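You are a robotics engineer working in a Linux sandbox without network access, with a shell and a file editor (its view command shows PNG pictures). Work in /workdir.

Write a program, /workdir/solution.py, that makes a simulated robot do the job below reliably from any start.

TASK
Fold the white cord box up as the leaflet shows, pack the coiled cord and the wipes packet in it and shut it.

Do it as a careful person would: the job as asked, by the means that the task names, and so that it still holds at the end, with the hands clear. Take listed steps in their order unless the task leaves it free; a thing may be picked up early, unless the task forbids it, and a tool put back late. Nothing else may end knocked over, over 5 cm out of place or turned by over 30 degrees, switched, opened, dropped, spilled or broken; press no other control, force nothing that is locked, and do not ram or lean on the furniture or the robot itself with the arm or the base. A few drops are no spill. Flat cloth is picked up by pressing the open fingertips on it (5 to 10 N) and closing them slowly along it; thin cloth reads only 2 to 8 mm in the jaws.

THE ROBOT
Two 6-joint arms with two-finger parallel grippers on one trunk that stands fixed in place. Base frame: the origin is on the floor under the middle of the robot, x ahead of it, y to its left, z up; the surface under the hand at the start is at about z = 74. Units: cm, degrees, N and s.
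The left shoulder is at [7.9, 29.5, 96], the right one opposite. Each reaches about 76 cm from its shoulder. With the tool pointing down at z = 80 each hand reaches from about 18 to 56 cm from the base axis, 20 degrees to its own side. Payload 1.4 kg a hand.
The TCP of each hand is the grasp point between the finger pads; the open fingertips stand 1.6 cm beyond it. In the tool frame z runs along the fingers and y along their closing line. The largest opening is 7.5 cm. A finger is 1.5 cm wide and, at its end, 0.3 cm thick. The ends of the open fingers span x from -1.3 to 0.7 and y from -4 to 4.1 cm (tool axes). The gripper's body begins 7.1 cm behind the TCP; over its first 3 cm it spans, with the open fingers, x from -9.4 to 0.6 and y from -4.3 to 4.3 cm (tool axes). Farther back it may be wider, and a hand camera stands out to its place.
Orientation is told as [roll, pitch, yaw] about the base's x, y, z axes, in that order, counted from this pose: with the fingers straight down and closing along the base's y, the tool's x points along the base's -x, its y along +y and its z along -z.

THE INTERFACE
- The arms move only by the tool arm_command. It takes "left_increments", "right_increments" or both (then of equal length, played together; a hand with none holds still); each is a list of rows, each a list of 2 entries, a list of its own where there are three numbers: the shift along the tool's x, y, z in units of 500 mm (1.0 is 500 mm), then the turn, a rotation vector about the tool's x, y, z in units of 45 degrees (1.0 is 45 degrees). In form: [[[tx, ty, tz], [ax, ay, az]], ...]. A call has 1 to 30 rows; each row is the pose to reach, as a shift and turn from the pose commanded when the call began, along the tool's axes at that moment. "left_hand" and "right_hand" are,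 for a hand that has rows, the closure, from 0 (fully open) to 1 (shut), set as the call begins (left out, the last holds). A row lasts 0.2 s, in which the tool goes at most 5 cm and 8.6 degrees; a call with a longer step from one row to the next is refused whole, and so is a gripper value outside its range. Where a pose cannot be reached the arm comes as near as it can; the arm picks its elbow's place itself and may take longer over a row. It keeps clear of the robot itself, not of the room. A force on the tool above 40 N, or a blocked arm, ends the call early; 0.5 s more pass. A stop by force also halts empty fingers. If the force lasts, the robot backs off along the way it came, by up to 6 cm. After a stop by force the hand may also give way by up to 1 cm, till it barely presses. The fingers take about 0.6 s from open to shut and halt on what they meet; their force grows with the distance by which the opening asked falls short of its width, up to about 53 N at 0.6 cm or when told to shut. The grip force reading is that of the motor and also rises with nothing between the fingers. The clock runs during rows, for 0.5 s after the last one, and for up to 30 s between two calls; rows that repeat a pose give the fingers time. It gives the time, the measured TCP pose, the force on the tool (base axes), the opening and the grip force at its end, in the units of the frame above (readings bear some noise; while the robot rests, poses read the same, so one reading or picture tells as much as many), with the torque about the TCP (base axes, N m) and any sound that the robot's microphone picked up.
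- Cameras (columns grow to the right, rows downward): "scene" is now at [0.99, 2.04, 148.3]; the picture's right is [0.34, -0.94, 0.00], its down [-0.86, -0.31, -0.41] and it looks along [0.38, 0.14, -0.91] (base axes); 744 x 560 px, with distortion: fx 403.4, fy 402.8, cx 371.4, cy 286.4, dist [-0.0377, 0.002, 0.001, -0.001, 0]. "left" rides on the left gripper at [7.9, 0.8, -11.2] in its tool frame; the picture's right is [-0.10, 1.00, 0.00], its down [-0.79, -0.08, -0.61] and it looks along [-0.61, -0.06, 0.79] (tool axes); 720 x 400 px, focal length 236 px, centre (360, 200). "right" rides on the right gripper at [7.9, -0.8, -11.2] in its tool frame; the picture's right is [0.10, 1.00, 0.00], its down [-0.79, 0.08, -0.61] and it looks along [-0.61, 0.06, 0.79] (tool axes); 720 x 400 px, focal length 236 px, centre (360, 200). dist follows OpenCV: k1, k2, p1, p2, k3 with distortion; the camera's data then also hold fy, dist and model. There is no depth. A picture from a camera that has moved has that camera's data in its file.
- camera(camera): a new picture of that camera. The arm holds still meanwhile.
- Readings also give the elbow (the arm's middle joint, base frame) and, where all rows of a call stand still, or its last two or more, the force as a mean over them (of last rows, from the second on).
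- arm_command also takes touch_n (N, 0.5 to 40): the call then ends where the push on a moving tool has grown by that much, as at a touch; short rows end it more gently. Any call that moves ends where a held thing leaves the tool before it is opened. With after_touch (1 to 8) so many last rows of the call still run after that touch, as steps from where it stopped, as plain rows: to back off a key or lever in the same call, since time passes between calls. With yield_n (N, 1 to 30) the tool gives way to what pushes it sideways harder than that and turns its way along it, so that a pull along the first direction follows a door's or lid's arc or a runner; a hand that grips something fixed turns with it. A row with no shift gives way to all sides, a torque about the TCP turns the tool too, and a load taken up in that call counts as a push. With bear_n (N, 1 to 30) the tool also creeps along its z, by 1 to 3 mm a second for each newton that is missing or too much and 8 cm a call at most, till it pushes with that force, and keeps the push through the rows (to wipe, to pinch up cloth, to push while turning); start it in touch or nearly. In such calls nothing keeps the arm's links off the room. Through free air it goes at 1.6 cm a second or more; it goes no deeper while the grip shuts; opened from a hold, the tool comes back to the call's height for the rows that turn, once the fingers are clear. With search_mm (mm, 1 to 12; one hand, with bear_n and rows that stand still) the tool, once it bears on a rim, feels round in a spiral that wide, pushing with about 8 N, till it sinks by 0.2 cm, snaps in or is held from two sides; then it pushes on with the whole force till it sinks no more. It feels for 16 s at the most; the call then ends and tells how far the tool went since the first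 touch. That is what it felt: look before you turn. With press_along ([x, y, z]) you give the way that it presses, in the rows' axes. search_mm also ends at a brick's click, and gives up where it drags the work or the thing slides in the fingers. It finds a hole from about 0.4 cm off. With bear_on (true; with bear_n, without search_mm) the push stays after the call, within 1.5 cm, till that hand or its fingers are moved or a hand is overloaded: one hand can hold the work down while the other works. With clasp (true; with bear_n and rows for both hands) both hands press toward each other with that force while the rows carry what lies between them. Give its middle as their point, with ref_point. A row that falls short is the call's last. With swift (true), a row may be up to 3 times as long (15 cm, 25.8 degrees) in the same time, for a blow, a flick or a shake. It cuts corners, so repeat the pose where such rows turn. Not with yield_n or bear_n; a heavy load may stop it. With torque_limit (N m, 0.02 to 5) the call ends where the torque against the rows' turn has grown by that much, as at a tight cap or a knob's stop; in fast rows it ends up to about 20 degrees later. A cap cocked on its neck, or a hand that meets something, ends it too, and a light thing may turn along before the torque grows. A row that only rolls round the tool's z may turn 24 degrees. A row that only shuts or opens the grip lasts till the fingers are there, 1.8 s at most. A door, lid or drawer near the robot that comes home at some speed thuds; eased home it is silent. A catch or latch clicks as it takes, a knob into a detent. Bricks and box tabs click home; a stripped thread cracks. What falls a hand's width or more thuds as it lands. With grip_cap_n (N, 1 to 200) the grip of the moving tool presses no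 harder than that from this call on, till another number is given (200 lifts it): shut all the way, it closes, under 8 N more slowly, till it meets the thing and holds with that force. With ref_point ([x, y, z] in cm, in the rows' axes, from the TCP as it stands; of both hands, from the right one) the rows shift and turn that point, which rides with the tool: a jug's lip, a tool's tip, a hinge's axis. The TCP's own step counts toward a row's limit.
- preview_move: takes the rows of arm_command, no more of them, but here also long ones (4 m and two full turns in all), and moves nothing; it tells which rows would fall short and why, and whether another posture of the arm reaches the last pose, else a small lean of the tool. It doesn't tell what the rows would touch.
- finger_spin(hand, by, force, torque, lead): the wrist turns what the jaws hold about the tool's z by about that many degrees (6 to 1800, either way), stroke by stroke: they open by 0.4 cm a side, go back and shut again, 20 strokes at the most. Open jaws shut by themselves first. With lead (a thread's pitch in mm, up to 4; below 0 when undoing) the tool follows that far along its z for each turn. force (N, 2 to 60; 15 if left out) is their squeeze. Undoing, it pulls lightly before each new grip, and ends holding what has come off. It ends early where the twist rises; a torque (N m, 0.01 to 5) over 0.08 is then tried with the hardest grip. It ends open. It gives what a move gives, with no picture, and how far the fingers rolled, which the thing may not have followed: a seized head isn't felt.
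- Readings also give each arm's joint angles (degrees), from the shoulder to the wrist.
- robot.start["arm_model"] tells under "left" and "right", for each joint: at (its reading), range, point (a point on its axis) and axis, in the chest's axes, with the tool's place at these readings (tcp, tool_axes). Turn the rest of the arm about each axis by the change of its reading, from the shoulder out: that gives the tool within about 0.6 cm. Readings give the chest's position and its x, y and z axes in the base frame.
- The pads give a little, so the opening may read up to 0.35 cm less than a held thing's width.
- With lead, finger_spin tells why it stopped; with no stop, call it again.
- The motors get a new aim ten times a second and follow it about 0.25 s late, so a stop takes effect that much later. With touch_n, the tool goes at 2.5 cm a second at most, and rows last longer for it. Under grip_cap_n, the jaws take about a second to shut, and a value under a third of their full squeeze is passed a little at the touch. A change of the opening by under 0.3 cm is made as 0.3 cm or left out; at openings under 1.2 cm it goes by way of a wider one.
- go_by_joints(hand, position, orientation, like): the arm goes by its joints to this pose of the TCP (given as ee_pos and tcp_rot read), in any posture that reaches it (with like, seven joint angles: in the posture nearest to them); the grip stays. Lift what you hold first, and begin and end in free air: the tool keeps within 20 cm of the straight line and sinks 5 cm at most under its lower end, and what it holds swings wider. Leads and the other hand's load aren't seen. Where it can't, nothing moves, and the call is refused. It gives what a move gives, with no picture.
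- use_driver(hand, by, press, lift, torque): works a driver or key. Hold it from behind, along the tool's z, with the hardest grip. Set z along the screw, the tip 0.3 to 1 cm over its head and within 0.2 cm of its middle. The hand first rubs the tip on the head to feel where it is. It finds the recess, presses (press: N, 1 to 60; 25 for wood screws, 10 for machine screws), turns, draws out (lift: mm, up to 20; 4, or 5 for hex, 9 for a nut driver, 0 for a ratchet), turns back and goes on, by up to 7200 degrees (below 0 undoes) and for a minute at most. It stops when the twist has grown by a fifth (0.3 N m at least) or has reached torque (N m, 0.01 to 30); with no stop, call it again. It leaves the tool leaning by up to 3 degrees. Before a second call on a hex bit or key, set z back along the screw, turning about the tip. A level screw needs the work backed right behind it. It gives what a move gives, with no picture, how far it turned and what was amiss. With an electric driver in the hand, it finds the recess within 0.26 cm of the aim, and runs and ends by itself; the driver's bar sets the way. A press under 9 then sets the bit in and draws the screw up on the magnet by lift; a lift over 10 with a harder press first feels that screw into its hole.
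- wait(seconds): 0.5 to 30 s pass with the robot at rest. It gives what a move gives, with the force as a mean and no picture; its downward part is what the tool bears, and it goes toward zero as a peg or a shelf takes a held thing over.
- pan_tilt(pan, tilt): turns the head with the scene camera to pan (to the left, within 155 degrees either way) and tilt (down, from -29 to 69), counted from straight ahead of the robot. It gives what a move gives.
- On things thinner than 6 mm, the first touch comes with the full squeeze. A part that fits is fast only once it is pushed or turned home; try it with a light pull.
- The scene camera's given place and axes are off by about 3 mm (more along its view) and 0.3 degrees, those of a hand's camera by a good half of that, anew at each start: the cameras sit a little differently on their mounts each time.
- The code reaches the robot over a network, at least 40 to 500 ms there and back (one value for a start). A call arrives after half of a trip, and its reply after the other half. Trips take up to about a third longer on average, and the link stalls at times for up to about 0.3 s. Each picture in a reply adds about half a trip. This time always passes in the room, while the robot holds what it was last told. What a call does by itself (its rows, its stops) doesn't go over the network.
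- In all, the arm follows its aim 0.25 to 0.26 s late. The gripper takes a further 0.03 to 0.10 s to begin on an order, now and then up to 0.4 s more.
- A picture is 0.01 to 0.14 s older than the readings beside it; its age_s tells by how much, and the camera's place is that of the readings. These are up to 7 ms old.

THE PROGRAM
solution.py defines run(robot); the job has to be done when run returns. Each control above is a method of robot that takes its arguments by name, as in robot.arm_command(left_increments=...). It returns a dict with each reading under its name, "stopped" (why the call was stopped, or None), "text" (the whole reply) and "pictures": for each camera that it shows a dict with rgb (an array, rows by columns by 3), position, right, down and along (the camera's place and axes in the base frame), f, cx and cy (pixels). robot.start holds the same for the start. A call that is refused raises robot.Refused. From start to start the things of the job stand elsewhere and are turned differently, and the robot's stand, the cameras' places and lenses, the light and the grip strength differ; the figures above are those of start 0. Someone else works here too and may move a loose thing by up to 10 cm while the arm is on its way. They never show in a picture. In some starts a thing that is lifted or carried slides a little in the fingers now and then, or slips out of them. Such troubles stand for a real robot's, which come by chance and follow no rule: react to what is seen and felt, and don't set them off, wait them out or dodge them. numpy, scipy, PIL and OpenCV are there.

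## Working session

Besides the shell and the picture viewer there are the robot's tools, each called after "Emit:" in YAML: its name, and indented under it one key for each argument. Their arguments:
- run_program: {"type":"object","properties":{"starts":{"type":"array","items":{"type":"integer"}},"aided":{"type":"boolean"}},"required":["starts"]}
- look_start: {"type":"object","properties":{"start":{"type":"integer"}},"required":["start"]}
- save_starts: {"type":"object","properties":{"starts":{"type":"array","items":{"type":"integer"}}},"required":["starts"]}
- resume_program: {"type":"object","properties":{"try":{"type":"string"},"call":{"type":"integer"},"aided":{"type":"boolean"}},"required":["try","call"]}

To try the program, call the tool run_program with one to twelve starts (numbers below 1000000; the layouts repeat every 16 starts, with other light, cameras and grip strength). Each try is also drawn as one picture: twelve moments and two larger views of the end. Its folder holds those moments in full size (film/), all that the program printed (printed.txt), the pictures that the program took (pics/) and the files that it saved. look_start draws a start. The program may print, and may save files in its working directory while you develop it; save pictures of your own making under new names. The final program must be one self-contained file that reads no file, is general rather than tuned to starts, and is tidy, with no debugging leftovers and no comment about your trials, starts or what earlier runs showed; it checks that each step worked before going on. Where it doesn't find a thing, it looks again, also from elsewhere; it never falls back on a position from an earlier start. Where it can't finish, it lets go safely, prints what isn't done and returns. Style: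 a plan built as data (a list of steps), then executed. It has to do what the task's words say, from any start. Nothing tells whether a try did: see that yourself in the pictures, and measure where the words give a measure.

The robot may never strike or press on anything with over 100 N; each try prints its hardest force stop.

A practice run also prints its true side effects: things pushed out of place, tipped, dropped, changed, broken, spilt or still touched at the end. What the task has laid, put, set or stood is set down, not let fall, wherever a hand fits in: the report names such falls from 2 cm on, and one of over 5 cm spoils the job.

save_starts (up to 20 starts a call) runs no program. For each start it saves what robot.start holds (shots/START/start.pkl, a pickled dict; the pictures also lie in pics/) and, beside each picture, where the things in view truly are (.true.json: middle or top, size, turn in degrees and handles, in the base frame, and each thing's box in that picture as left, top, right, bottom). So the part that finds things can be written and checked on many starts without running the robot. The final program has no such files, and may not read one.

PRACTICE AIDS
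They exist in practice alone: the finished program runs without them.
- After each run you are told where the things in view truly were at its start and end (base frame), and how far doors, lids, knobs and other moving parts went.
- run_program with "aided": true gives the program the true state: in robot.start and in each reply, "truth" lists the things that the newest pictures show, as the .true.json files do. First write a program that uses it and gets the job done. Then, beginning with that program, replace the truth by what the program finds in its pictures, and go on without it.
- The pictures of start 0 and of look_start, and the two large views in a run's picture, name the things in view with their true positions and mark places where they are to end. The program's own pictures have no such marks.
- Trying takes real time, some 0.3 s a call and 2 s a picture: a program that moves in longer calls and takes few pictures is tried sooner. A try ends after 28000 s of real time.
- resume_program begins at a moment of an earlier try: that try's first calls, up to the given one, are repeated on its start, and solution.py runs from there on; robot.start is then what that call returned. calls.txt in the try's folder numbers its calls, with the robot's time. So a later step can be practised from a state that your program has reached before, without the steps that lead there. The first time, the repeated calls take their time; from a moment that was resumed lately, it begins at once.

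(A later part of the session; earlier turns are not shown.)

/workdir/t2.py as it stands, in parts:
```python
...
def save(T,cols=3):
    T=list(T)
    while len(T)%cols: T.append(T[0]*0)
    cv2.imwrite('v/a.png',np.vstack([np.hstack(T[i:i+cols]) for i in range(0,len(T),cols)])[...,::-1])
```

```bash
cd /workdir && sed -n '1,16p;100,112p;215,400p' src/g_fold.py; cat src/x_dev.py; grep -n "SHUT" src/*.py
```

```text
# ---------------------------------------------------------------- folding

SIDE_UPRIGHT = 86                           # degrees, of a side while it is pinched
CREASING = 12                               # seconds for which a fold is held, so that it takes a set
ROLLED = {"left side": 89, "right side": 89, "front wall": 89, "wall top": 82, "inner wall": 97}
ROLL = ("front wall", "wall top", "inner wall")
LID = ("back wall", "lid", "lid flap")
FLOOR_HOLD = (-1.5, 0.2, lean(-32), 20)     # of the left hand, between the back ears and the wall that is rolled
TUCKED, SHUT = 171, 177                     # degrees that the back wall and the lid make together


class Folder(Hands):
    """The leaflet's steps. Card springs back, so each fold is taken well past its final angle."""

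        self.take_wall("left", grip, 3.5, 200)
        tilts = [self.box @ hinge_pose(np.array([0, 8.42, 0]), (1, 0, 0), -angle) @ grip for angle in steps(0, 16, 4)]
        self.follow("left", [self.within_reach("left", tilt) for tilt in tilts])
        self.go("right", ((2, 17, 1.0), lean(-52)), ((2, 14, 1.0), lean(-52)), step=1.0)
        self.follow("left", [self.within_reach("left", tilt) for tilt in tilts[:0:-1]])
        self.rig.grip("left", 3)

    def press_wall(self, limit, *states):
        for state in states:
            self.rig.press_to("right", *self.rolling(*state), limit=limit, within=0.3)

    def rolling(self, *angles):
        """The pose with the leading fingertip on the inner wall, and an opening at which the other clears the front wall."""
        self.confirm(wall + " back ear", 80, 102)

    def raise_lid(self):
        side, grip = "left", self.front_grip()
        self.guesses = [{"back wall": angle, "lid": 0} for angle in (0, 20, 32, 44)] + [{"back wall": 5, "lid": 4}]
        for wall in HANDS:
            if self.angles[wall + " back ear"] < 83 and self.angles.get("back wall", 0) < 10:
                self.push_ear_in(wall)
        self.go(side, ((0, 30, 8), lean(-30)), ((0, 29, 2.5), lean(-50)), grips={side: 0})
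        if self.angles.get("back wall", 0) < 10:
            self.take_wall("right", grip, 4, 20)
            tilts = [self.box @ hinge_pose(np.array([-6.4, 0, 0]), (0, 1, 0), -angle) @ grip for angle in steps(0, 10, 3)]
            self.follow("right", tilts)
            self.go(side, ((0, 27, 1.0), lean(-50)), ((0, 24, 1.0), lean(-50)), step=1.0)
            self.follow("right", tilts[:0:-1])
            self.rig.grip("right", 3.5, grip_cap_n=200)
        self.hold_at_once("right", -1.5, -1, lean(-20), 20)

        def rising(angle, force):
            y, w = polar(17.6, angle) + polar(0.4, angle - 90)
            return (0, 6.23 + y, 0.15 + w), lean(np.interp(angle, (10, 60, 95), (-50, -45, -35))), (0, *polar(force, angle + 90))
        self.go(side, *[rising(angle, 1.5) for angle in steps(8, 97, 5)], step=1.2)
        self.rig.wait(CREASING)
        self.go(side, *[rising(angle, 0) for angle in steps(92, 38, 5)], step=1.2)
        self.go(side, ((0, 26, 12), lean(-45)))
        self.confirm("back wall", 33, 60)
        self.locked.update({"left back ear": 90, "right back ear": 90})

    def fold_wing(self, wall):
        side, name, outward = "left", wall + " lid wing", SIGN[wall]
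        now = self.measure(name) if name in self.angles else 0
        self.hold("right", -1.5, -0.8, lean(-28), 20)
        rest, lid = self.angles["back wall"], self.angles.get("lid", 0)

        def at(angle, back_wall=65, hand_angle=0):
            """The tool pose that pinches the wing from the lid's free edge."""
            hand_angle = max(angle, hand_angle)
            axes, panel = (self.box @ panel_poses({"back wall": back_wall, "lid": lid, name: a})[name] for a in (hand_angle, angle))
            radial, upward = outward * axes[:3, 1], axes[:3, 0]
            rotation = np.c_[-radial, np.cross(upward, radial), -upward] @ turn((0, 1, 0), np.interp(hand_angle, (100, 160), (0, 12)))
            return finger_pose(apply(panel, (18.6, outward * 10.4, CARD / 2)), rotation)
        first = self.first_reachable(side, now + np.arange(0, 60, 3),
                                     lambda a: (at(now, rest, a) @ back(7), at(now, rest, a), at(a, rest)))
        self.follow(side, [at(now, rest, 70) @ back(9), at(now, rest, first) @ back(7)], grips={side: 6.5})
        for distance in (4, 2, 0):
            self.follow(side, [at(now, rest, first) @ back(distance)], step=1)
            self.rig.settle(side, within=0.3)
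        self.follow(side, [at(first, rest)], grips={side: 0}, step=0.4, rest=3, grip_cap_n=200)
        self.rig.grip(side, 0)
        self.angles[name] = now
        self.check_pinch(side, name)
        self.follow(side, [at(angle, np.interp(angle, (first, max(first, 90)), (rest, 65))) for angle in steps(first, 120, 8)])
        last = self.first_reachable(side, range(156, 120, -3), lambda a: [at(a)])
        self.follow(side, [at(angle) for angle in steps(120, last, 8)])
        self.rig.wait(CREASING)
        self.check_pinch(side, name)
        self.follow(side, [at(angle, np.interp(angle, (90, last), (rest, 65))) for angle in steps(last, 90, 8)])
        self.rig.grip(side, 3)
        self.withdraw(side, 8)
        self.angles[name] = 88
        self.confirm(name, 82, 104)

    def fold_flap(self):
        """The flap is creased only lightly: its spring against the front wall is what keeps the lid shut."""
        side, name = "left", "lid flap"
        self.hold("right", -1.5, -0.8, lean(-28), 20)
        rest, now = self.angles["back wall"], self.measure(name) if name in self.angles else 0

        def at(angle, back_wall, lid=0):
            panel = self.box @ panel_poses({"back wall": back_wall, "lid": lid, name: angle})[name]
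            upward, across = panel[:3, 0], panel[:3, 1]
            return finger_pose(apply(panel, (23.9, 0, CARD / 2)), np.c_[across, np.cross(across, upward), -upward])
        lid = self.angles.get("lid", 0)
        first = self.first_reachable(side, now + np.arange(0, 30, 2), lambda a: (at(a, rest, lid) @ back(5), at(a, rest, lid)))
        self.follow(side, [self.within_reach(side, at(max(30, first), rest, lid) @ back(8)), at(first, rest, lid) @ back(5), at(first, rest, lid)],
                    grips={side: 6})
        self.rig.settle(side)
        self.rig.grip(side, 0, grip_cap_n=200)
        self.angles[name] = now
        self.check_pinch(side, name)
        self.angles[name] = 30
        lowered = self.first_reachable(side, range(26, 8, -2), lambda back_wall: [at(102, back_wall + 2)])
        self.follow(side, [at(40, 40), at(80, 32), at(102, lowered)], step=1, swing=4, rest=5)
        self.check_pinch(side, name)
        self.follow(side, [at(80, 32), at(58, rest)], step=1, swing=4)
        self.rig.grip(side, 3)
        self.withdraw(side, 5)
        self.angles[name] = 55
        self.confirm("back wall", 30, 60)

    def tuck_flap(self):
        """Bring the lid down between the open fingers, which bend the flap in behind the front wall."""
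        side, low, pitch = "left", lean(-64), -5
        self.approach({"right": [self.grip_at("right", (-3.5, 7, 9), low)]}, 0)
        self.go("right", ((-3.5, 5.85, 6), low))
        self.rig.settle("right", within=0.15)
        self.go("right", ((-3.5, 5.85, 5.1), low), ((-3.5, 5.85, 5.1), low, (0, 0, -8)), step=0.4)
        self.rig.holder = "right"
        rest = np.array([self.angles.get(name, 0) for name in LID])

        def at(angles, on_flap=3.1, on_lid=2.9, gap=-0.35):
            """The pose and the opening that put a fingertip this far from the flap's crease on either side of it."""
            poses = panel_poses(dict(zip(LID, np.maximum(angles, rest))))
            leading = apply(poses["lid flap"], (22.5 + on_flap, 0, -gap))
            across = apply(poses["lid"], (22.5 - on_lid, 0, 0)) - leading
            roll, opening = max(-50, np.degrees(np.arctan2(across[2], across[0]))), np.linalg.norm(across)
            return self.spot(side, (0, leading[0], leading[2]), lean(roll, pitch), NO_PUSH, (0, -opening / 2, 0)).pose, opening

        def lowering(angle, roll, opening):
            """The trailing fingertip on the lid, and the leading one over the front wall."""
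            u, _, w = apply(panel_poses({"back wall": 87, "lid": angle})["lid"], (17.3, 0, 0))
            return self.spot(side, (0, u, w), lean(roll, pitch), NO_PUSH, (0, opening / 2, 0)).pose, opening
        self.follow(side, [at(rest, 1.6, gap=gap)[0] for gap in (2.2, 1)], grips={side: 4.2})
        self.rig.settle(side, within=0.3)
        self.follow(side, [at((angle, 0, 0), 1.6)[0] for angle in steps(rest[0], 76, 8)], step=0.8)
        for state in (((88, 7, 58), 1.6), ((90, 16, 62), 1.7), ((90, 18, 70),), ((90, 20, 86),), ((90, 26, 100),), ((90, 36, 104),),
                      ((90, 48, 106), 3.1, 3.2), ((89, 56, 110), 3.1, 3.5), ((88, 64, 112), 3.1, 4.1),
                      ((87, 70, 112), 3.1, 4.7), ((87, 76, 110), 3.1, 5.4), ((87, 80, 104), 2.1, 5.6)):
            self.rig.press_to(side, *at(*state), limit=10, within=0.25)
        for state in ((84, 2, 6.2), (89, -5, 6.6)):
            self.rig.press_to(side, *lowering(*state), limit=12, within=0.25)
        self.withdraw("right", 8)
        self.aside("right")
        self.aside()
        self.locate()
        expect(self.angles["back wall"] + self.angles["lid"] > TUCKED, "the flap has not gone in")

    def shut_lid(self):
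        side = "left"
        self.guesses = [dict(zip(LID, angles)) for angles in ((88, 93, 86), (87, 87, 90), (85, 76, 90), *product((45, 55), (0, 20, 45), (60,)))]
        if self.angles["back wall"] + self.angles.get("lid", 0) < TUCKED:
            self.tuck_flap()
        self.go(side, ((0, -2.5, 9), lean(-10)), grips={side: 0})
        self.rig.settle(side)
        for height in (6.5, 5.6, 4.8):
            self.rig.press_to(side, self.spot(side, (0, -2.8, height), lean(-10)).pose, 0, limit=12, within=0.15)
        self.rig.wait(CREASING)
        self.aside()
        self.rig.wait(3)
        self.locate()
        expect(self.angles["back wall"] + self.angles["lid"] > SHUT, "the lid stands open")


# ======== DEV
import pickle, time, sys, traceback
np.set_printoptions(precision=2, suppress=True, linewidth=200)
SHORT={'left side':'Ls','right side':'Rs','left front ear':'Lf','right front ear':'Rf','left back ear':'Lb','right back ear':'Rb','front wall':'F','wall top':'T','inner wall':'I','back wall':'B','lid':'D','left lid wing':'Lw','right lid wing':'Rw','lid flap':'P'}
DEV={'job':None,'truth':None,'step':-1,'t0':time.time()}
LOG=open('log.txt','w',buffering=1)
def log(*a): print(*a,file=LOG)
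_print=print
def print(*a,**k):
    _print(*a,**k)
    if 'file' not in k: _print('##',*a,file=LOG)
def truth_box(truth):
    T={t['name'][15:]:t for t in truth if t['name'].startswith('white cord box')}
    a=[];b=[]
    for n,p in (('left side',(0,8.42)),('right side',(0,-8.42)),('front wall',(-6.27,0)),('back wall',(6.23,0))):
        if n in T: a.append(p);b.append(T[n]['pivot'][:2])
    a.append((0,0));b.append(T['']['centre'][:2])
    a=np.array(a);b=np.array(b);A=a-a.mean(0);B=b-b.mean(0)
    yaw=np.degrees(np.arctan2((A[:,0]*B[:,1]-A[:,1]*B[:,0]).sum(),(A*B).sum()))
    c=b.mean(0)-turn((0,0,1),yaw)[:2,:2]@a.mean(0)
    return c[0],c[1],yaw
def told(things=False):
    tr=DEV['truth'];s=''
    if tr:
        T={t['name'][15:]:t for t in tr if t['name'].startswith('white cord box')}
        s+=' '.join('%s%.0f'%(SHORT[n],T[n]['now']) for n in SHORT if n in T and abs(T[n]['now'])>1.5)
        if '' in T: s+=' | %.1f %.1f %.1f y%.1f t%s'%(*T['']['centre'],truth_box(tr)[2],T['']['tilt'])
        if things:
            for t in tr:
                if t['name'] in('coiled cord','wipes packet'): s+=' %s(%.1f %.1f %.1f y%.0f t%s)'%(t['name'][0].upper(),*t['centre'],t['yaw'],t['tilt'])
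    return s
def where():
    f=sys._getframe(2);out=[]
    while f:
        if isinstance(f.f_locals.get('self'),Hands) and f.f_code.co_name[0]!='<' and f.f_code.co_name not in('go','follow'): out.append('%s:%d'%(f.f_code.co_name,f.f_lineno))
        f=f.f_back
    return '>'.join(x if i==len(out[:3])-1 or i==0 else x.split(':')[0] for i,x in enumerate(out[:3][::-1]))
class Counted:
    def __init__(s,robot,n=0): s.r=robot;s.n=n;s.start=robot.start;s.Refused=robot.Refused
    def __getattr__(s,k):
        f=getattr(s.r,k)
        def g(**kw):
            r=f(**kw);s.n+=1
            if k=='preview_move':
                if 'other arm' in r['text'] or not DEV.get('pv'): log('   PREVIEW',s.n,r['text'][:400].replace('\n',' / '));DEV['pv']=1
                return r
            if r.get('truth'): DEV['truth']=r['truth']
            DEV['sides']=[h for h in HANDS if h+'_increments' in kw];DEV['kind']=k
            for l in re.findall('heard.*',r['text']): log('   SOUND',s.n,l[:100]);DEV.setdefault('sounds',[]).append((s.n,l[7:40]))
            if 'out of reach' in r['text']: log('   SHORT',s.n,r['text'][:1500].replace('\n',' / '),'SENT',{h:a.sent.round(1) for h,a in DEV['job'].rig.arms.items()})
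            if r.get('stopped'): log('   STOP',s.n,r['stopped'][:150])
            return r
        return g
_take=Rig.take
def take(self,reply):
    r=_take(self,reply);job=DEV['job']
    if job is not None and job.box is not None and DEV['kind']=='arm_command':
        s='';w=where()
        for h in DEV['sides']:
            a=self.arms[h];F=job.frame@mirror(h);t=np.linalg.inv(F)@a.true_pose()@[0,0,TIP,1];e=F[:3,:3].T@self.tip_error(h);p=F[:3,:3].T@a.push
            s+=' %s(%.1f %.1f %.1f) e(%.1f %.1f %.1f) p(%.0f %.0f %.0f) w%.2f'%(h[0],*t[:3],*e,*p,a.width)
        log(self.robot.n,w,s,'|',told('pack' in w or 'pick' in w or 'put_down' in w))
    return r
Rig.take=take
_locate=Hands.locate
def locate(self):
    _locate(self)
    log(self.rig.robot.n,'LOC %.1f %.1f y%.1f'%(*self.box[:2,3],heading(self.box)),' '.join('%s%.0f'%(SHORT[n],self.angles[n]) for n in SHORT if n in self.angles),'||',told(True))
Hands.locate=locate
_sight=Rig.sight
def sight(self,side,box,angles):
    a=self.arms[side];g=a.seen_pose(a.q,a.play,a.error);ok=_sight(self,side,box,angles)
    if ok:
        d=inverse(g)@a.sightings[-1][2];e=inverse(a.seen_pose(a.q,a.play,a.error))@a.sightings[-1][2]
        log(self.robot.n,'SIGHT',side,to_rotvec(d[:3,:3]).round(1),d[:3,3].round(2),'after',to_rotvec(e[:3,:3]).round(1),e[:3,3].round(2))
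    else: log(self.robot.n,'SIGHT',side,'failed')
    return ok
Rig.sight=sight
_shift=Arm.shift_camera
def shift_camera(self,d):
    log('DEPTH',self.side,'%.2f'%d);_shift(self,d)
Arm.shift_camera=shift_camera
_spot=Job.spot_thing
def spot_thing(self,name,view,lift=0.0):
    f=_spot(self,name,view,lift)
    if view is not self.view or f is None or lift: log(self.rig.robot.n,'THING',name,None if f is None else '%.1f %.1f y%.0f'%(*f[:2,3],heading(f)),'||',told(True).split('|')[-1])
    return f
Job.spot_thing=spot_thing
def save(job,index):
    r=job.rig
    st=dict(n=r.robot.n,index=index,arms={s:a.__dict__ for s,a in r.arms.items()},rig={k:v for k,v in r.__dict__.items() if k not in('arms','robot')},
            job={k:v for k,v in job.__dict__.items() if k not in('rig','view','table')},table=job.table and job.table.__dict__)
    pickle.dump(st,open('ck_%02d.pkl'%index,'wb'))
_attempt=attempt
def attempt(job,*step):
    i=[p[0] for p in PLAN].index(step[0]) if step[0] in [p[0] for p in PLAN] else 99
    log('==== step',i,step[0],'call',job.rig.robot.n,'t %.0f'%(time.time()-DEV['t0']))
    if i>=STOP: raise SystemExit
    ok=_attempt(job,*step)
    log('==== end',i,ok,told(True))
    if ok: save(job,i+1)
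    else:
        DEV['fails']=DEV.get('fails',0)+1;print('  at call',job.rig.robot.n,told());save(job,100+i)
        if DEV['fails']>=MAXFAIL: raise SystemExit
    return ok
def run(robot):
    if STATE:
        import base64,zlib
        st=pickle.loads(zlib.decompress(base64.b64decode(STATE)))
        job=Job.__new__(Job);job.__dict__.update(st['job']);job.view=None
        job.table=Table.__new__(Table);job.table.__dict__.update(st['table'])
        rig=job.rig=Rig.__new__(Rig);rig.__dict__.update(st['rig']);rig.robot=Counted(robot,st['n']);rig.arms={}
        for s,d in st['arms'].items():
            rig.arms[s]=Arm.__new__(Arm);rig.arms[s].__dict__.update(d);rig.arms[s].__dict__.setdefault('camera_shift',np.eye(4))
        rig.__dict__.setdefault('holder',None)
        if not hasattr(job.table,'verge'):
            t=job.table;t.verge=(MAP[...,0]>t.near)&(MAP[...,0]<t.far)&(MAP[...,1]<t.right+1)&(MAP[...,1]>t.right-8);t.cells=t.cells|t.verge
            job.locked={} if st['index']%100<12 else {**ROLLED,'left front ear':90,'right front ear':90,**({'left back ear':90,'right back ear':90} if st['index']%100>12 else {})}
        job.__dict__.setdefault('curled',False)
        first=st['index']%100;job.places=working_places(job.table)
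    else: job=Job(Counted(robot));first=0
    DEV['job']=job
    try:
        if 'exp' in globals(): exp(job,first)
        else: execute(job,PLAN[first:])
    except SystemExit: pass
    except Exception: print(traceback.format_exc()[-900:])
    print('calls',job.rig.robot.n,told(True),DEV.get('sounds'))
src/g_fold.py:11:TUCKED, SHUT = 171, 177                     # degrees that the back wall and the lid make together
src/g_fold.py:355:        expect(self.angles["back wall"] + self.angles["lid"] > SHUT, "the lid stands open")
```

```bash
cd /workdir && cat src/e_rig.py; cat src/c_card.py
```

```text
# ---------------------------------------------------------------- both arms and the cameras

def finger_pose(tip, rotation, offset=(0, 0, 0)):
    """Tool pose that puts the fingertips' middle (plus an offset in tool axes) at a point."""
    return pose(np.asarray(tip, float) - rotation @ (np.array([0, 0, TIP]) + offset), rotation)


class Spot:
    """A pose of the real fingers, and the force that they exert there."""

    def __init__(self, tool, push=(0, 0, 0)):
        self.pose = tool
        self.push = np.asarray(push, float)


class Rig:
    """Moves the real fingers to poses in the room, and takes pictures."""

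    def __init__(self, robot):
        self.robot = robot
        self.arms = {side: Arm(side, robot.start) for side in HANDS}
        self.target = {side: arm.true_pose() for side, arm in self.arms.items()}
        self.head = None
        self.camera_lift = 0.0
        self.clicks = 0
        self.berth = BERTH                  # grows while a step is tried again, if a hand has come too near
        self.carrying = False               # whether it matters when a held thing leaves the jaws
        self.holder = None                  # the hand that last held the work down

    def take(self, reply):
        for arm in self.arms.values():
            arm.read(reply)
        return self.listen(reply)

    def listen(self, reply):
        self.clicks += sum(line.count("click") for line in re.findall(r"heard.*", reply["text"]))
        return reply

    def wait(self, seconds):
        self.take(self.robot.wait(seconds=seconds))

    def start_over(self):
        """Aim from where the hands are, with no push."""
        for side, arm in self.arms.items():
            arm.aim, arm.lead, arm.push = arm.q.copy(), np.zeros(6), np.zeros(3)
            self.target[side] = arm.true_pose()

    def go_home(self, side, position):
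        """Go by the joints to a place in free air, fingers down. This sets the commanded pose anew after a move fell short."""
        self.take(self.robot.go_by_joints(hand=side, position=position.tolist(), orientation=[0, 0, 0], like=self.robot.start[side + "_joint angles"]))
        self.arms[side].command = pose(position, DOWN)
        self.start_over()

    def send(self, commands, grips=None, **options):
        """Play lists of nominal poses, one list a hand. Rows that all stand still would lose the aim of a loaded wrist."""
        if all(np.allclose(poses, self.arms[side].command, atol=0.015) for side, poses in commands.items()):
            commands = {side: [poses[0] @ pose((0, 0, -0.03))] + poses for side, poses in commands.items()}
        count = max(len(rows) for rows in commands.values())
        rows = {side: poses + poses[-1:] * (count - len(poses)) for side, poses in commands.items()}
        last = {side: self.arms[side].command for side in rows}
        fine = {side: [] for side in rows}
        for i in range(count):
            parts = {side: between(last[side], rows[side][i], 4.8, 8.2) for side in rows}
            for side, part in parts.items():
                fine[side] += part + part[-1:] * (max(map(len, parts.values())) - len(part))
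                last[side] = rows[side][i]
        while any(fine.values()):
            increments, closures, ahead = {}, {}, {}
            for side, poses in fine.items():
                arm = self.arms[side]
                rows = [inverse(arm.command) @ row for row in poses[:30]]
                increments[side + "_increments"] = [[(row[:3, 3] / 50).tolist(), (to_rotvec(row[:3, :3]) / 45).tolist()] for row in rows]
                if grips and side in grips:
                    closures[side + "_hand"] = float(np.clip(1 - grips[side] / 7.5, 0, 1))
                ahead[side], arm.command = inverse(arm.reading) @ arm.command, poses[:30][-1]
            if self.holder not in (None, *fine) and self.arms[self.holder].push.any():
                self.make_room(self.holder, increments)
            reply = self.take(self.robot.arm_command(**increments, **closures, **options))
            stopped = reply["stopped"] or next(iter(re.findall(r".*out of reach.*", reply["text"])), None)
            if not stopped:
                fine = {side: poses[30:] for side, poses in fine.items()}
                continue
            fine = {side: fine.get(side, [self.arms[side].command]) for side in (HANDS if reply["stopped"] else fine)}
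            self.berth += 0.7 * ("robot's body" in stopped)
            for side in fine:
                self.arms[side].command = self.arms[side].reading @ (np.eye(4) if reply["stopped"] else ahead[side])
            if "left the tool" not in stopped or self.carrying:
                raise (Jolt if "force on the tool" in stopped else Failure)("a move was cut short: " + stopped)
            row = int(re.search(r"row (\d+)", stopped).group(1))
            return self.send({side: poses[row - 1:] or poses[-1:] for side, poses in fine.items()}, grips, **options)

    def make_room(self, side, increments):
        """Lean a hand outward about its fingertips till the other hand's rows keep clear of it."""
        for _ in range(3):
            if "other arm" not in self.robot.preview_move(**increments)["text"]:
                return
            tool = self.target[side]
            self.move({side: [Spot(hinge_pose(apply(tool, (0, 0, TIP)), (1, 0, 0), -4 * SIGN[side]) @ tool, self.arms[side].push)]})

    def move(self, ways, grips=None, step=2.5, swing=6.0, rest=0, **options):
        """Take each hand through its list of spots. grips: opening in cm, set as the move begins."""
        commands = {}
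        for side, way in ways.items():
            arm, last = self.arms[side], self.target[side]
            path, pushes = [], [arm.push]
            for spot in way:
                part = between(last, spot.pose, step, swing)
                part += part[-1:] * (int(np.linalg.norm(spot.push - pushes[-1]) / 3) + 1 - len(part))
                path += part
                pushes += list(np.linspace(pushes[-1], spot.push, len(part) + 1)[1:])
                last = spot.pose
            commands[side] = arm.commands(path, pushes[1:])
            commands[side] += commands[side][-1:] * rest
            self.target[side] = last
        self.send(commands, grips, **options)

    def grip(self, side, opening, **options):
        """Open or shut the fingers, and wait till they have come to rest. Gives the opening reached."""
        arm = self.arms[side]
        for attempt in range(6):
            before = arm.width
            self.send({side: [arm.command] * 3}, {side: opening}, **options)
            if abs(arm.width - opening) < 0.35 or attempt and abs(arm.width - before) < 0.05:
                break
        return arm.width

    def settle(self, *sides, within=0.2):
        """In free air, nudge the joints till the fingertips are at their target."""
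        for _ in range(5):
            off = [side for side in sides if np.linalg.norm(self.tip_error(side)) > within]
            if not off:
                break
            self.send({side: [self.arms[side].correct()] * 2 for side in off})

    def press_to(self, side, tool, opening, limit, within=0.2):
        """Take the fingertips to a pose against the card's spring, pushing as hard as it takes, up to a limit."""
        arm = self.arms[side]
        with self.pressing(side):
            self.move({side: [Spot(tool, arm.push)]}, {side: opening}, step=0.5)
            for _ in range(4):
                if np.linalg.norm(self.tip_error(side)) < within:
                    break
                self.send({side: [arm.adapt(limit)] * 2})

    @contextmanager
    def pressing(self, side):
        """When card gives way at once, the fingertips meet the table and both arms stop. Only the other hand then pushes on."""
        try:
            yield
        except Jolt:
            self.arms[side].push = np.zeros(3)
            self.move({hand: [Spot(self.target[hand], arm.push)] for hand, arm in self.arms.items()})

    def tip_error(self, side):
        return apply(self.arms[side].true_pose(), (0, 0, TIP)) - apply(self.target[side], (0, 0, TIP))

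    def scene_view(self, head):
        if head != self.head:
            self.take(self.robot.pan_tilt(pan=head[0], tilt=head[1]))
            self.wait(0.5)
            self.head = head
        view = View(self.listen(self.robot.camera(camera="scene"))["pictures"]["scene"])
        view.pose = up(self.camera_lift) @ view.pose
        return view

    def hand_view(self, side):
        self.wait(0.5)
        arm, view = self.arms[side], View(self.listen(self.robot.camera(camera=side))["pictures"][side])
        view.pose = arm.true_pose() @ arm.camera_shift @ inverse(arm.reading) @ view.pose
        return view

    def sight(self, side, box, angles):
        """Learn where a hand really is from its picture of the card. Tells if the picture served."""
        arm, view = self.arms[side], self.hand_view(side)
        guess = arm.true_pose()
        mount, outline = inverse(guess) @ view.pose, Outline(box, angles, view.pose[:3, 3])
        points = outline.points(box, angles)
        points = points[:, view.inside(view.project(points[0])) & ~outline.ridge]
        ridge = np.zeros(points.shape[1], bool)

        def fit(start):
            def draw(x):
                return view.project(points, start @ small_pose(x) @ mount)
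            x, covariance = fit_edges(view, draw, ridge, np.array([4, 4, 4, 1, 1, 1.0]), (30, 20, 10, 5, 3, 2, 2))
            return *support(view, draw(x), ridge), start @ small_pose(x), covariance
        if len(ridge) < 60:
            return False
        starts = product((0, -4, 4), (0, -4, 4), *[(0,)] * 4) if len(arm.sightings) < 2 else [np.zeros(6)]
        borne, belied, seen, covariance = max((fit(guess @ small_pose(start)) for start in starts), key=lambda f: f[0] - f[1])
        if borne < max(50, 8 * belied, 0.4 * len(ridge)):
            return False
        covariance = 4 * covariance + np.diag([0.12, 0.12, 0.12, 0.05, 0.05, 0.05]) ** 2
        arm.sightings.append((arm.q, arm.play, seen, np.linalg.cholesky(np.linalg.inv(covariance)).T))
        arm.learn()
        return True

# ---------------------------------------------------------------- the card
# Box frame: origin on the table under the middle of the floor panel; u toward the lid, v to the left, w up.

CARD = 0.3


def mirrored(half):
    return half + [(u, -v) for u, v in reversed(half)]


def make_panels():
    """name: (parent, hinge point, hinge axis, outline while flat)"""
    panels = {
        "floor": (None, (0, 0), (1, 0), mirrored([(6.23, 8.42), (-6.27, 8.42)])),
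        "front wall": ("floor", (-6.27, 0), (0, 1), mirrored([(-6.27, 8.55), (-11.0, 8.55)])),
        "wall top": ("front wall", (-11.0, 0), (0, 1), mirrored([(-11.0, 8.15), (-11.68, 8.15)])),
        "inner wall": ("wall top", (-11.68, 0), (0, 1), mirrored(
            [(-11.68, 8.15), (-16.13, 7.9), (-16.13, 6.25), (-16.43, 6.1), (-16.43, 3.1), (-16.13, 2.95)])),
        "back wall": ("floor", (6.23, 0), (0, -1), mirrored([(10.92, 8.42), (6.23, 8.42)])),
        "lid": ("back wall", (10.92, 0), (0, -1), mirrored([(22.5, 7.95), (10.92, 7.95)])),
        "lid flap": ("lid", (22.5, 0), (0, -1), mirrored([(26.55, 6.33), (22.5, 7.53)])),
    }
    for side, s in SIGN.items():
        def outline(points):
            return [(u, s * v) for u, v in points][::s]
        panels[side + " side"] = ("floor", (0, s * 8.42), (s, 0), outline(
            [(5.9, 8.42), (5.9, 13.12), (-5.92, 13.12), (-5.92, 8.42)]))
        panels[side + " front ear"] = (side + " side", (-5.92, 0), (0, 1), outline(
            [(-5.92, 8.7), (-5.92, 12.96), (-9.75, 12.96), (-11.85, 11.92), (-11.85, 8.7)]))
        panels[side + " back ear"] = (side + " side", (5.9, 0), (0, -1), outline(
            [(11.54, 8.7), (11.54, 11.93), (9.45, 12.96), (5.9, 12.96), (5.9, 8.7)]))
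        panels[side + " lid wing"] = ("lid", (0, s * 7.95), (s, 0), outline(
            [(22.0, 7.95), (20.52, 11.9), (16.15, 11.9), (14.3, 11.05), (12.55, 9.75), (11.85, 8.7), (11.65, 7.95)]))
    return panels


PANELS = make_panels()


def panel_poses(angles):
    """Where each panel is in the box frame at these fold angles (degrees; left out: flat)."""
    poses = {}
    for name, (parent, point, axis, _) in PANELS.items():
        poses[name] = np.eye(4) if parent is None else \
            poses[parent] @ hinge_pose(np.array([*point, CARD / 2]), (*axis, 0), angles.get(name, 0.0))
    return poses


def panel_rims(spacing=0.45):
    """For each panel, points along its outline, their outward normals, and which of them lie on a cut edge."""
    outlines = {name: np.array(panel[3], np.float32) for name, panel in PANELS.items()}
    rims = {}
    for name, outline in outlines.items():
        rows = []
        for a, b in zip(outline, np.roll(outline, -1, axis=0)):
            length = float(np.linalg.norm(b - a))
            along = (b - a) / length
            normal = np.array([along[1], -along[0]])
            for s in np.arange(0.3, length - 0.25, spacing):
                beyond = tuple(float(x) for x in a + along * s + 0.1 * normal)
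                cut = all(cv2.pointPolygonTest(other, beyond, False) < 0 for other in outlines.values())
                rows.append([*(a + along * s), 0, *normal, 0, cut])
        rows = np.array(rows, float)
        rims[name] = rows[:, :3], rows[:, 3:6], rows[:, 6] > 0
    return rims


RIMS = panel_rims()
HULLS = {name: ConvexHull(panel[3]).equations for name, panel in PANELS.items()}


def panel_corners(box, angles):
    """Each panel's corners in the room."""
    return [apply(box @ place, [(u, v, CARD / 2) for u, v in PANELS[name][3]]) for name, place in panel_poses(angles).items()]


def crossings(poses, eye, points):
    """For each panel, where the rays from the eye through the points meet it (1: at the point; inf: nowhere)."""
    out = {}
    for name, place in poses.items():
        start, ends = apply(inverse(place), eye), apply(inverse(place), points)
        share = (CARD / 2 - start[2]) / (ends[:, 2] - start[2] + 1e-9)
        hits = start[:2] + (ends[:, :2] - start[:2]) * share[:, None]
        inside = (hits @ HULLS[name][:, :2].T + HULLS[name][:, 2] < 0.05).all(axis=1)
        out[name] = np.where(inside & (share > 0), share, np.inf)
    return out


class Outline:
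    """The edges that an eye sees from white card to the mat, or to the dark cut edge of a panel that stands before it."""

    def __init__(self, box, angles, eye, names=PANELS):
        poses, eye = panel_poses(angles), apply(inverse(box), eye)
        self.parts, ridges = {}, []
        for name in names:
            (points, normals, cut), local_eye = RIMS[name], apply(inverse(poses[name]), eye)
            face = CARD * (local_eye[2] > CARD / 2)
            sight = local_eye - points
            sight /= np.linalg.norm(sight, axis=1)[:, None]
            within = apply(poses[name], points - 0.2 * normals + (0, 0, face))
            hidden = np.min([share for other, share in crossings(poses, eye, within).items() if other != name], axis=0) < 1
            beside = points + (0, 0, face) + normals * (0.35 / np.maximum(np.abs(sight[:, 2]), 0.04))[:, None]
            behind = np.min(list(crossings(poses, eye, apply(poses[name], beside)).values()), axis=0)
            ridge = np.isfinite(behind) & (behind > 1.02) & cut & ((sight * normals).sum(axis=1) > 0.6)
            keep = ~hidden & (ridge | np.isinf(behind) & (np.abs(sight[:, 2]) > 0.2))
            points = points + np.outer(np.where(ridge, CARD - face, face), (0, 0, 1))
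            dark = np.where(ridge[:, None], (0, 0, 2 * face / CARD - 1), normals)
            self.parts[name] = np.array([(points + 0.05 * shift)[keep] for shift in (0, np.cross(normals, (0, 0, 1)), dark)])
            ridges.append(ridge[keep])
        self.ridge = np.concatenate(ridges)

    def points(self, box, angles):
        """In the room: the edge points, a second point along the edge for each, and a third on its dark side."""
        poses = panel_poses(angles)
        return np.concatenate([apply(box @ poses[name], part) for name, part in self.parts.items()], axis=1)
```

```bash
cd /workdir && cat src/h_pack.py; python3 - <<'E'
from PIL import Image
import glob
fs=sorted(glob.glob('runs/101_start*/film.png'))
W=Image.new('RGB',(4*480,3*400))
from PIL import ImageDraw
for i,f in enumerate(fs):
    im=Image.open(f).convert('RGB')
    c=im.crop((987+85,400+75,987+175,400+150)).resize((480,400),Image.LANCZOS)
    ImageDraw.Draw(c).text((5,5),f.split('/')[1],fill=(255,255,0))
    W.paste(c,((i%4)*480,(i//4)*400))
W.save('v/a.png')
E
```

```text
# ---------------------------------------------------------------- carrying and packing

SIGHTS = (((2, 6, 10), (0, 0, 0)), ((6, 10, 5), (-35, 0, 0)), ((-2, 9, 4.5), (-25, -10, -40)),
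          ((2, 2, 4.5), (-20, 0, 30)), ((-2, 3, 4.5), (-10, -15, 0)), ((8, 6, 4.5), (-10, -20, -20)))
STEEP_SIGHTS = (((-1, 12, 6), (-55, 0, 0)), ((-3, 6, 4), (0, 0, 45)), ((1, 7, 4), (0, 0, -90)), ((1, 5, 4), (0, 0, -150)))
PAD_GIVE = 0.13                             # cm, of fingertips that hold the card down
CLASPS = (4.0, -4.5)                        # where along its sides the flat blank may be clasped


class Thing:
    """What goes in the box: which hand takes it, where and how (in its own frame), and its place in the box."""

    def __init__(self, side, tip, pitch, opening, width, leeway, half_size, shows, parking, packed):
        self.side, self.tip, self.pitch = side, tip, pitch
        self.opening, self.width, self.leeway = opening, width, leeway      # to take it, holding it, and more to leave it
        self.footprint = np.array([(x, y, 0) for x in (-1, 0, 1) for y in (-1, 0, 1)]) * (*half_size, 0)
        self.shows = shows                                                  # square cm of its colour, at the least
        self.parking, self.packed = parking, packed


THINGS = {
    "cord": Thing("left", (0, -CORD_RADIUS, 0.3), 0, 4.0, CORD_WALL, 1.0, (4.2, 4.2), 15, (47, 42), flat_pose(0.6, -2.9, 180, CARD)),
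    "wipes": Thing("right", (0, 0, 0.45), -10, 6.5, WIPES_SIZE[1], 0.5, (3.5, 3.3), 2, (52, -22),
                   pose((-0.3, 5.0, 2 * CARD), turn((1, 0, 0), 9))),
}
CORD_LIMIT = -3.25                          # with its middle any nearer to the right side, the cord lies under the lid's wing


def working_places(table):
    """Where the box stands for each stage, so that it is on the mat and both hands reach it."""
    x = max(34, table.near + 7)
    return {"flat": flat_pose(np.clip(33, table.near + 4, table.far - 27.4), max(0, table.right + 21), 0, TABLE_Z),
            "sideways": flat_pose(x, -1, 90, TABLE_Z),
            "farther out": flat_pose(max(x, 43.5), -8, 97, TABLE_Z),
            "packing": flat_pose(x, 3.85 + 0.3 * (x - 34), 90 - 1.3 * (x - 34), TABLE_Z)}


class Job(Folder):
    """Lays out the work, moves the box between its working places, and packs it."""

    def __init__(self, robot):
        super().__init__(robot)
        self.table = None
        self.places = {}
        self.loose = list(THINGS)
        self.taken_from = None              # (hand, tool pose) while the cord or the wipes are held

    def survey(self):
        self.rig.move({side: [Spot(ASIDE[side])] for side in HANDS}, step=4)
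        self.locate()
        self.rig.camera_lift += camera_lift(self.view, self.box)
        self.locate()
        self.table = Table(self.view, self.box)
        self.places = working_places(self.table)
        for name in THINGS:
            self.find(name)

    def sight_hand(self, side, sights):
        """The arm's readings are some degrees off: learn by how much from the hand's pictures of the flat blank."""
        self.locate()
        before, arm = self.box, self.rig.arms[side]
        frame = flat_pose(*np.clip(self.box[:2, 3], (35, -3), (41, 6)), 0, TABLE_Z) @ mirror(side)
        known, served = len(arm.sightings), 0
        for tip, angles in sights:
            tool = self.leant(side, frame @ finger_pose(tip, rpy(*angles)) @ mirror(side), 20)
            if tool is not None:
                self.follow(side, [tool], grips={side: 7.5}, step=4, swing=8)
                served += self.rig.sight(side, self.box, {})
        self.aside()
        self.locate()
        if not close_to(before, self.box, 0.2, 0.5):
            del arm.sightings[known:]
            raise Failure("the blank has been moved")
        expect(served >= len(sights) - 2, "the %s hand's camera does not make out the blank" % side)

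    def gauge_hand(self, side):
        """Pictures tell where the hand's camera is, and a touch on the blank how far the fingertips are from that."""
        self.sight_hand(side, SIGHTS)
        arm, handy = self.rig.arms[side], apply(inverse(self.box), (37, 8 * SIGN[side], TABLE_Z + CARD))
        self.bear_down(side, Spot(finger_pose(apply(self.box, np.clip(handy, (-8, -5, 0), (15, 5, 1))), lean()), (0, 0, -14)))
        depth = CARD - PAD_GIVE - tip_height(arm.true_pose())
        self.aside()
        expect(abs(depth) < 1, "the %s fingertips have not met the blank" % side)
        arm.shift_camera(depth)

    # ------------------------------------------------------------ the box

    def arrange(self, place):
        """See that the box stands at a working place, with nothing lying in the way of the work to come."""
        goal = self.places[place]
        for _ in range(7):
            self.locate()
            if any(self.clear_away(name, place) for name in self.loose):
                continue
            if close_to(self.box, goal, 2.0, 4.5):
                return
            if self.angles.get("right side", 0) < 45:
                self.carry_blank(goal)
            elif self.angles.get("inner wall", 0) < 70:
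                self.slide_box(goal, self.side_grip(0), 3.5, 200)
            else:
                self.slide_box(goal, self.front_grip(), 4, 20)
            self.aside()
        raise Failure("the box does not come to its working place")

    def way(self, start, goal):
        """The box's poses from one place to another, kept off the leaflet."""
        way = between(start, goal, 0.8, 2)
        ends = [max(corners[:, 0].max() for corners in panel_corners(box, self.angles)) for box in [start] + way]
        far = max(self.table.far - 1, ends[0], ends[-1])
        return [pose((min(0, far - end), 0, 0)) @ box for box, end in zip(way, ends[1:])]

    def carry_blank(self, goal):
        """Clasp the flat blank by two opposite edges and carry it as far toward the goal as the hands reach."""
        def grip(side, box, clasp, gap, height):
            twist = -0.4 * SIGN[side] * heading(box)
            return mirror(side) @ finger_pose((clasp, 13.27 + gap, height), lean(-5, 0, twist)) @ mirror(side)

        def fits(box, clasp, most):
            tools = {side: box @ grip(side, box, clasp, 0, 1.2) for side in HANDS}
            return all(self.leant(side, shift @ tool, most) is not None for side, tool in tools.items() for shift in (np.eye(4), nearer))

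        def carries(most):
            """Each clasp and way that moves the blank with the hands leaning no more than this."""
            found = [(clasp, list(takewhile(lambda box: fits(box, clasp, most), [self.box] + way))) for clasp in CLASPS for way in ways]
            return [(clasp, way) for clasp, way in found if len(way) > 1]

        def clasping(side, box, gap, height):
            """At all heights the hand leans as it must at the lowest."""
            rotation = self.within_reach(side, nearer @ box @ grip(side, box, clasp, 0, 1.2))[:3, :3]
            return self.within_reach(side, finger_pose(apply(box @ grip(side, box, clasp, gap, height), (0, 0, TIP)), rotation))

        def go(spots, **options):
            """spots: (the blank's pose, gap, height, inward push, downward push)"""
            self.rig.move({side: [Spot(clasping(side, box, gap, height), box[:3, :3] @ (0, -SIGN[side] * inward, -downward))
                                  for box, gap, height, inward, downward in spots] for side in HANDS}, **options)
        nearer = pose((-1.5, 0, -1.5))
        abreast = pose((0, goal[1, 3] - self.box[1, 3], 0)) @ self.box
        ways = self.way(self.box, goal), self.way(self.box, abreast) + self.way(abreast, goal)
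        choices = carries(20) or carries(28) or carries(38)
        expect(choices, "the hands cannot clasp the blank where it lies")
        clasp, way = min(choices, key=lambda choice: len(between(choice[1][-1], goal, 0.8, 2)))
        self.approach({side: [grip(side, self.box, clasp, 1, 7)] for side in HANDS}, 0)
        start, end = self.box, way[-1]
        go([(start, 1, 1.5, 0, 0)])
        self.rig.settle(*HANDS)
        go([(start, 0.7, -0.1, 0, 4), (start, 0, -0.1, 8, 4), (start, 0, 1.2, 8, 0)], step=0.4)
        squeeze = (self.rig.tip_error("right") - self.rig.tip_error("left")) @ start[:3, 1]
        expect(squeeze < 4, "a fingertip has missed the blank's edge")
        go([(box, 0, 1.2, 8, 0) for box in way[1:]])
        go([(end, 0, 0.3, 8, 0), (end, 0.3, 0.3, 0, 0), (end, 1, 0.6, 0, 0)], step=0.4)
        self.box = end

    def slide_box(self, goal, grip, opening, force):
        self.take_wall("right", grip, opening, force)
        self.follow("right", [self.within_reach("right", up(0.35) @ box @ grip) for box in [self.box] + self.way(self.box, goal)])
        self.follow("right", [self.within_reach("right", goal @ grip)])
        self.rig.grip("right", opening - 0.5, grip_cap_n=200)
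        self.box = goal

    # ------------------------------------------------------------ the cord and the wipes

    def spot_thing(self, name, view, lift=0.0):
        """The thing's pose in a view, turned to suit the hand that takes it; or None."""
        found = find_cord(view, lift) if name == "cord" else find_wipes(view, self.table.cells, lift)
        return found if found is None or -85 < heading(found) < 95 else found @ flat_pose(0, 0, 180)

    def find(self, name):
        """Look in the last picture, then through the hands, then with the head turned."""
        views = chain([self.view], map(self.rig.hand_view, HANDS), map(self.rig.scene_view, HEAD_TURNS[::-1]))
        found = next((found for found in (self.spot_thing(name, view) for view in views) if found is not None), None)
        expect(found is not None, "the %s cannot be seen" % name)
        return found

    def clear_away(self, name, place):
        """Move a thing out of the space that the card and the hands will sweep. Tells if it had to be moved."""
        thing, lying, boxes = THINGS[name], self.find(name), [self.box]
        for goal in [place] + ["sideways"] * (place == "flat"):
            boxes += self.way(boxes[-1], self.places[goal])
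        hands = apply(self.places["flat"], [(-20, 29, 0), (13, 29, 0), (13, -29, 0), (-20, -29, 0)])
        swept = on_map([hands] + [corners for box in boxes[::2] for corners in panel_corners(box, self.angles)])
        bare = find_mat(self.view) | self.table.verge | (np.linalg.norm(MAP - lying[:3, 3], axis=2) < 6.5)
        room = np.minimum(distance_to(swept | (MAP[..., 0] < 29)), distance_to(~bare) + bare)
        sites = MAP[np.linalg.norm(MAP[..., :2] - thing.parking, axis=2) < 22]
        sites = sites[np.linalg.norm(sites[:, :2] - self.rig.arms[thing.side].points[0, :2], axis=1) < 49.5]
        clearances = np.minimum(look_up(room, sites[:, None] + thing.footprint).min(axis=1), 3.5)
        best = np.argmax(clearances - 0.03 * np.linalg.norm(sites[:, :2] - thing.parking, axis=1))
        if look_up(room, apply(lying, thing.footprint)).min() > min(1.5, clearances[best] - 1):
            return False
        grip = self.pick_up(name, lying, 0)
        self.put_down(name, pose(sites[best]) @ grip, thing.opening)
        return True

    def pick_up(self, name, lying, pitch):
        """Gives the tool's pose in the thing's frame."""
        thing = THINGS[name]
        side, grip = thing.side, finger_pose(thing.tip, lean(0, pitch))
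        self.come_over(side, lying @ grip, grips={side: thing.opening})
        for _ in range(4):
            self.follow(side, [self.within_reach(side, up(7) @ lying @ grip)], step=3, swing=8)
            before, lying = lying, self.spot_thing(name, self.rig.hand_view(side))
            expect(lying is not None, "the %s no longer lie there" % name)
            if close_to(before, lying @ flat_pose(0, 0, 180), 2, 30):
                lying = lying @ flat_pose(0, 0, 180)
            if close_to(before, lying, 2, 30):
                break
        tool = self.within_reach(side, lying @ grip)
        self.follow(side, [self.within_reach(side, up(3) @ tool)])
        self.rig.settle(side)
        self.follow(side, [tool], step=1.0)
        self.rig.grip(side, 0, grip_cap_n=12)
        self.check_held(name)
        self.taken_from, self.rig.carrying = (side, tool), True
        self.rise(side, 8)
        return inverse(lying) @ tool

    def check_held(self, name):
        thing = THINGS[name]
        expect(-0.6 < self.rig.arms[thing.side].width - thing.width < 0.6, "the hand does not hold the " + name)

    def put_down(self, name, tool, opening):
        side = THINGS[name].side
        self.come_over(side, tool)
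        self.check_held(name)
        self.rig.settle(side)
        self.follow(side, [self.within_reach(side, tool)], step=1.0)
        self.release(side, opening)
        self.aside()

    def release(self, side, opening):
        self.taken_from, self.rig.carrying = None, False
        self.rig.grip(side, opening, grip_cap_n=200)
        self.rise(side)

    def is_packed(self, name):
        """Whether enough of the thing's colour shows over the box's floor, in the last picture or through a hand."""
        floor = on_map(panel_corners(self.box, {})[:1])
        return any(view.from_above(view.teal if name == "cord" else view.bluish, 1.8)[floor].sum() * CELL ** 2 > THINGS[name].shows
                   for view in chain([self.view], map(self.rig.hand_view, HANDS)))

    def pack(self, name):
        thing = THINGS[name]
        if name in self.loose:
            self.loose.remove(name)
        elif self.is_packed(name):
            return
        grip = self.pick_up(name, self.find(name), thing.pitch)
        self.aside()
        self.check_held(name)
        self.locate()
        self.put_down(name, self.box @ thing.packed @ grip, thing.width + thing.leeway)
        self.locate()
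        expect(self.is_packed(name), "the %s did not end in the box" % name)

    def cord_in_box(self):
        """Where the coil's middle lies in the box frame."""
        found = find_cord(self.view, CARD)
        expect(found is not None, "the cord cannot be seen")
        return (inverse(self.box) @ found)[:2, 3]

    def tidy_cord(self):
        """Leave room for the lid's wing: push the coil off the side wall with the shut fingers, from within."""
        u, v = self.cord_in_box()
        if v > CORD_LIMIT:
            return
        side, inner = "left", CORD_RADIUS - CORD_WALL / 2 - 0.6
        first, last = (self.box @ finger_pose((u, at, 0.8), lean(0, 0, 180)) for at in (v + 1, THINGS["cord"].packed[1, 3] + inner + 0.3))
        self.come_over(side, first, grips={side: 0})
        self.rig.settle(side)
        self.follow(side, [self.within_reach(side, tool) for tool in (first, last)], step=0.6)
        self.rig.settle(side)
        self.aside()
        self.locate()
        expect(self.cord_in_box()[1] > CORD_LIMIT, "the cord lies against the side")

    def let_go(self):
        """After a failed step: put back what is carried, free the fingers, and take the hands aside."""
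        pushing = [side for side, arm in self.rig.arms.items() if arm.push.any()]
        self.rig.start_over()
        for side in sorted(pushing, key=lambda side: side == self.rig.holder):
            self.follow(side, [self.rig.target[side]])
        if self.taken_from:
            side, tool = self.taken_from
            self.rig.carrying = False
            if self.rig.grip(side, 0) > 0.5:
                self.aside(side)
                self.come_over(side, tool)
                self.follow(side, [tool], step=1.0)
            self.release(side, min(7.5, self.rig.arms[side].width + 2))
        for side, arm in self.rig.arms.items():
            if tip_height(self.rig.target[side]) < 21:
                if arm.width > 0.08:
                    self.rig.grip(side, min(7.5, arm.width + 3.5), grip_cap_n=200)
                self.withdraw(side, 7)
        self.aside()

    def go_home(self, side):
        self.rig.go_home(side, ASIDE[side][:3, 3])
```

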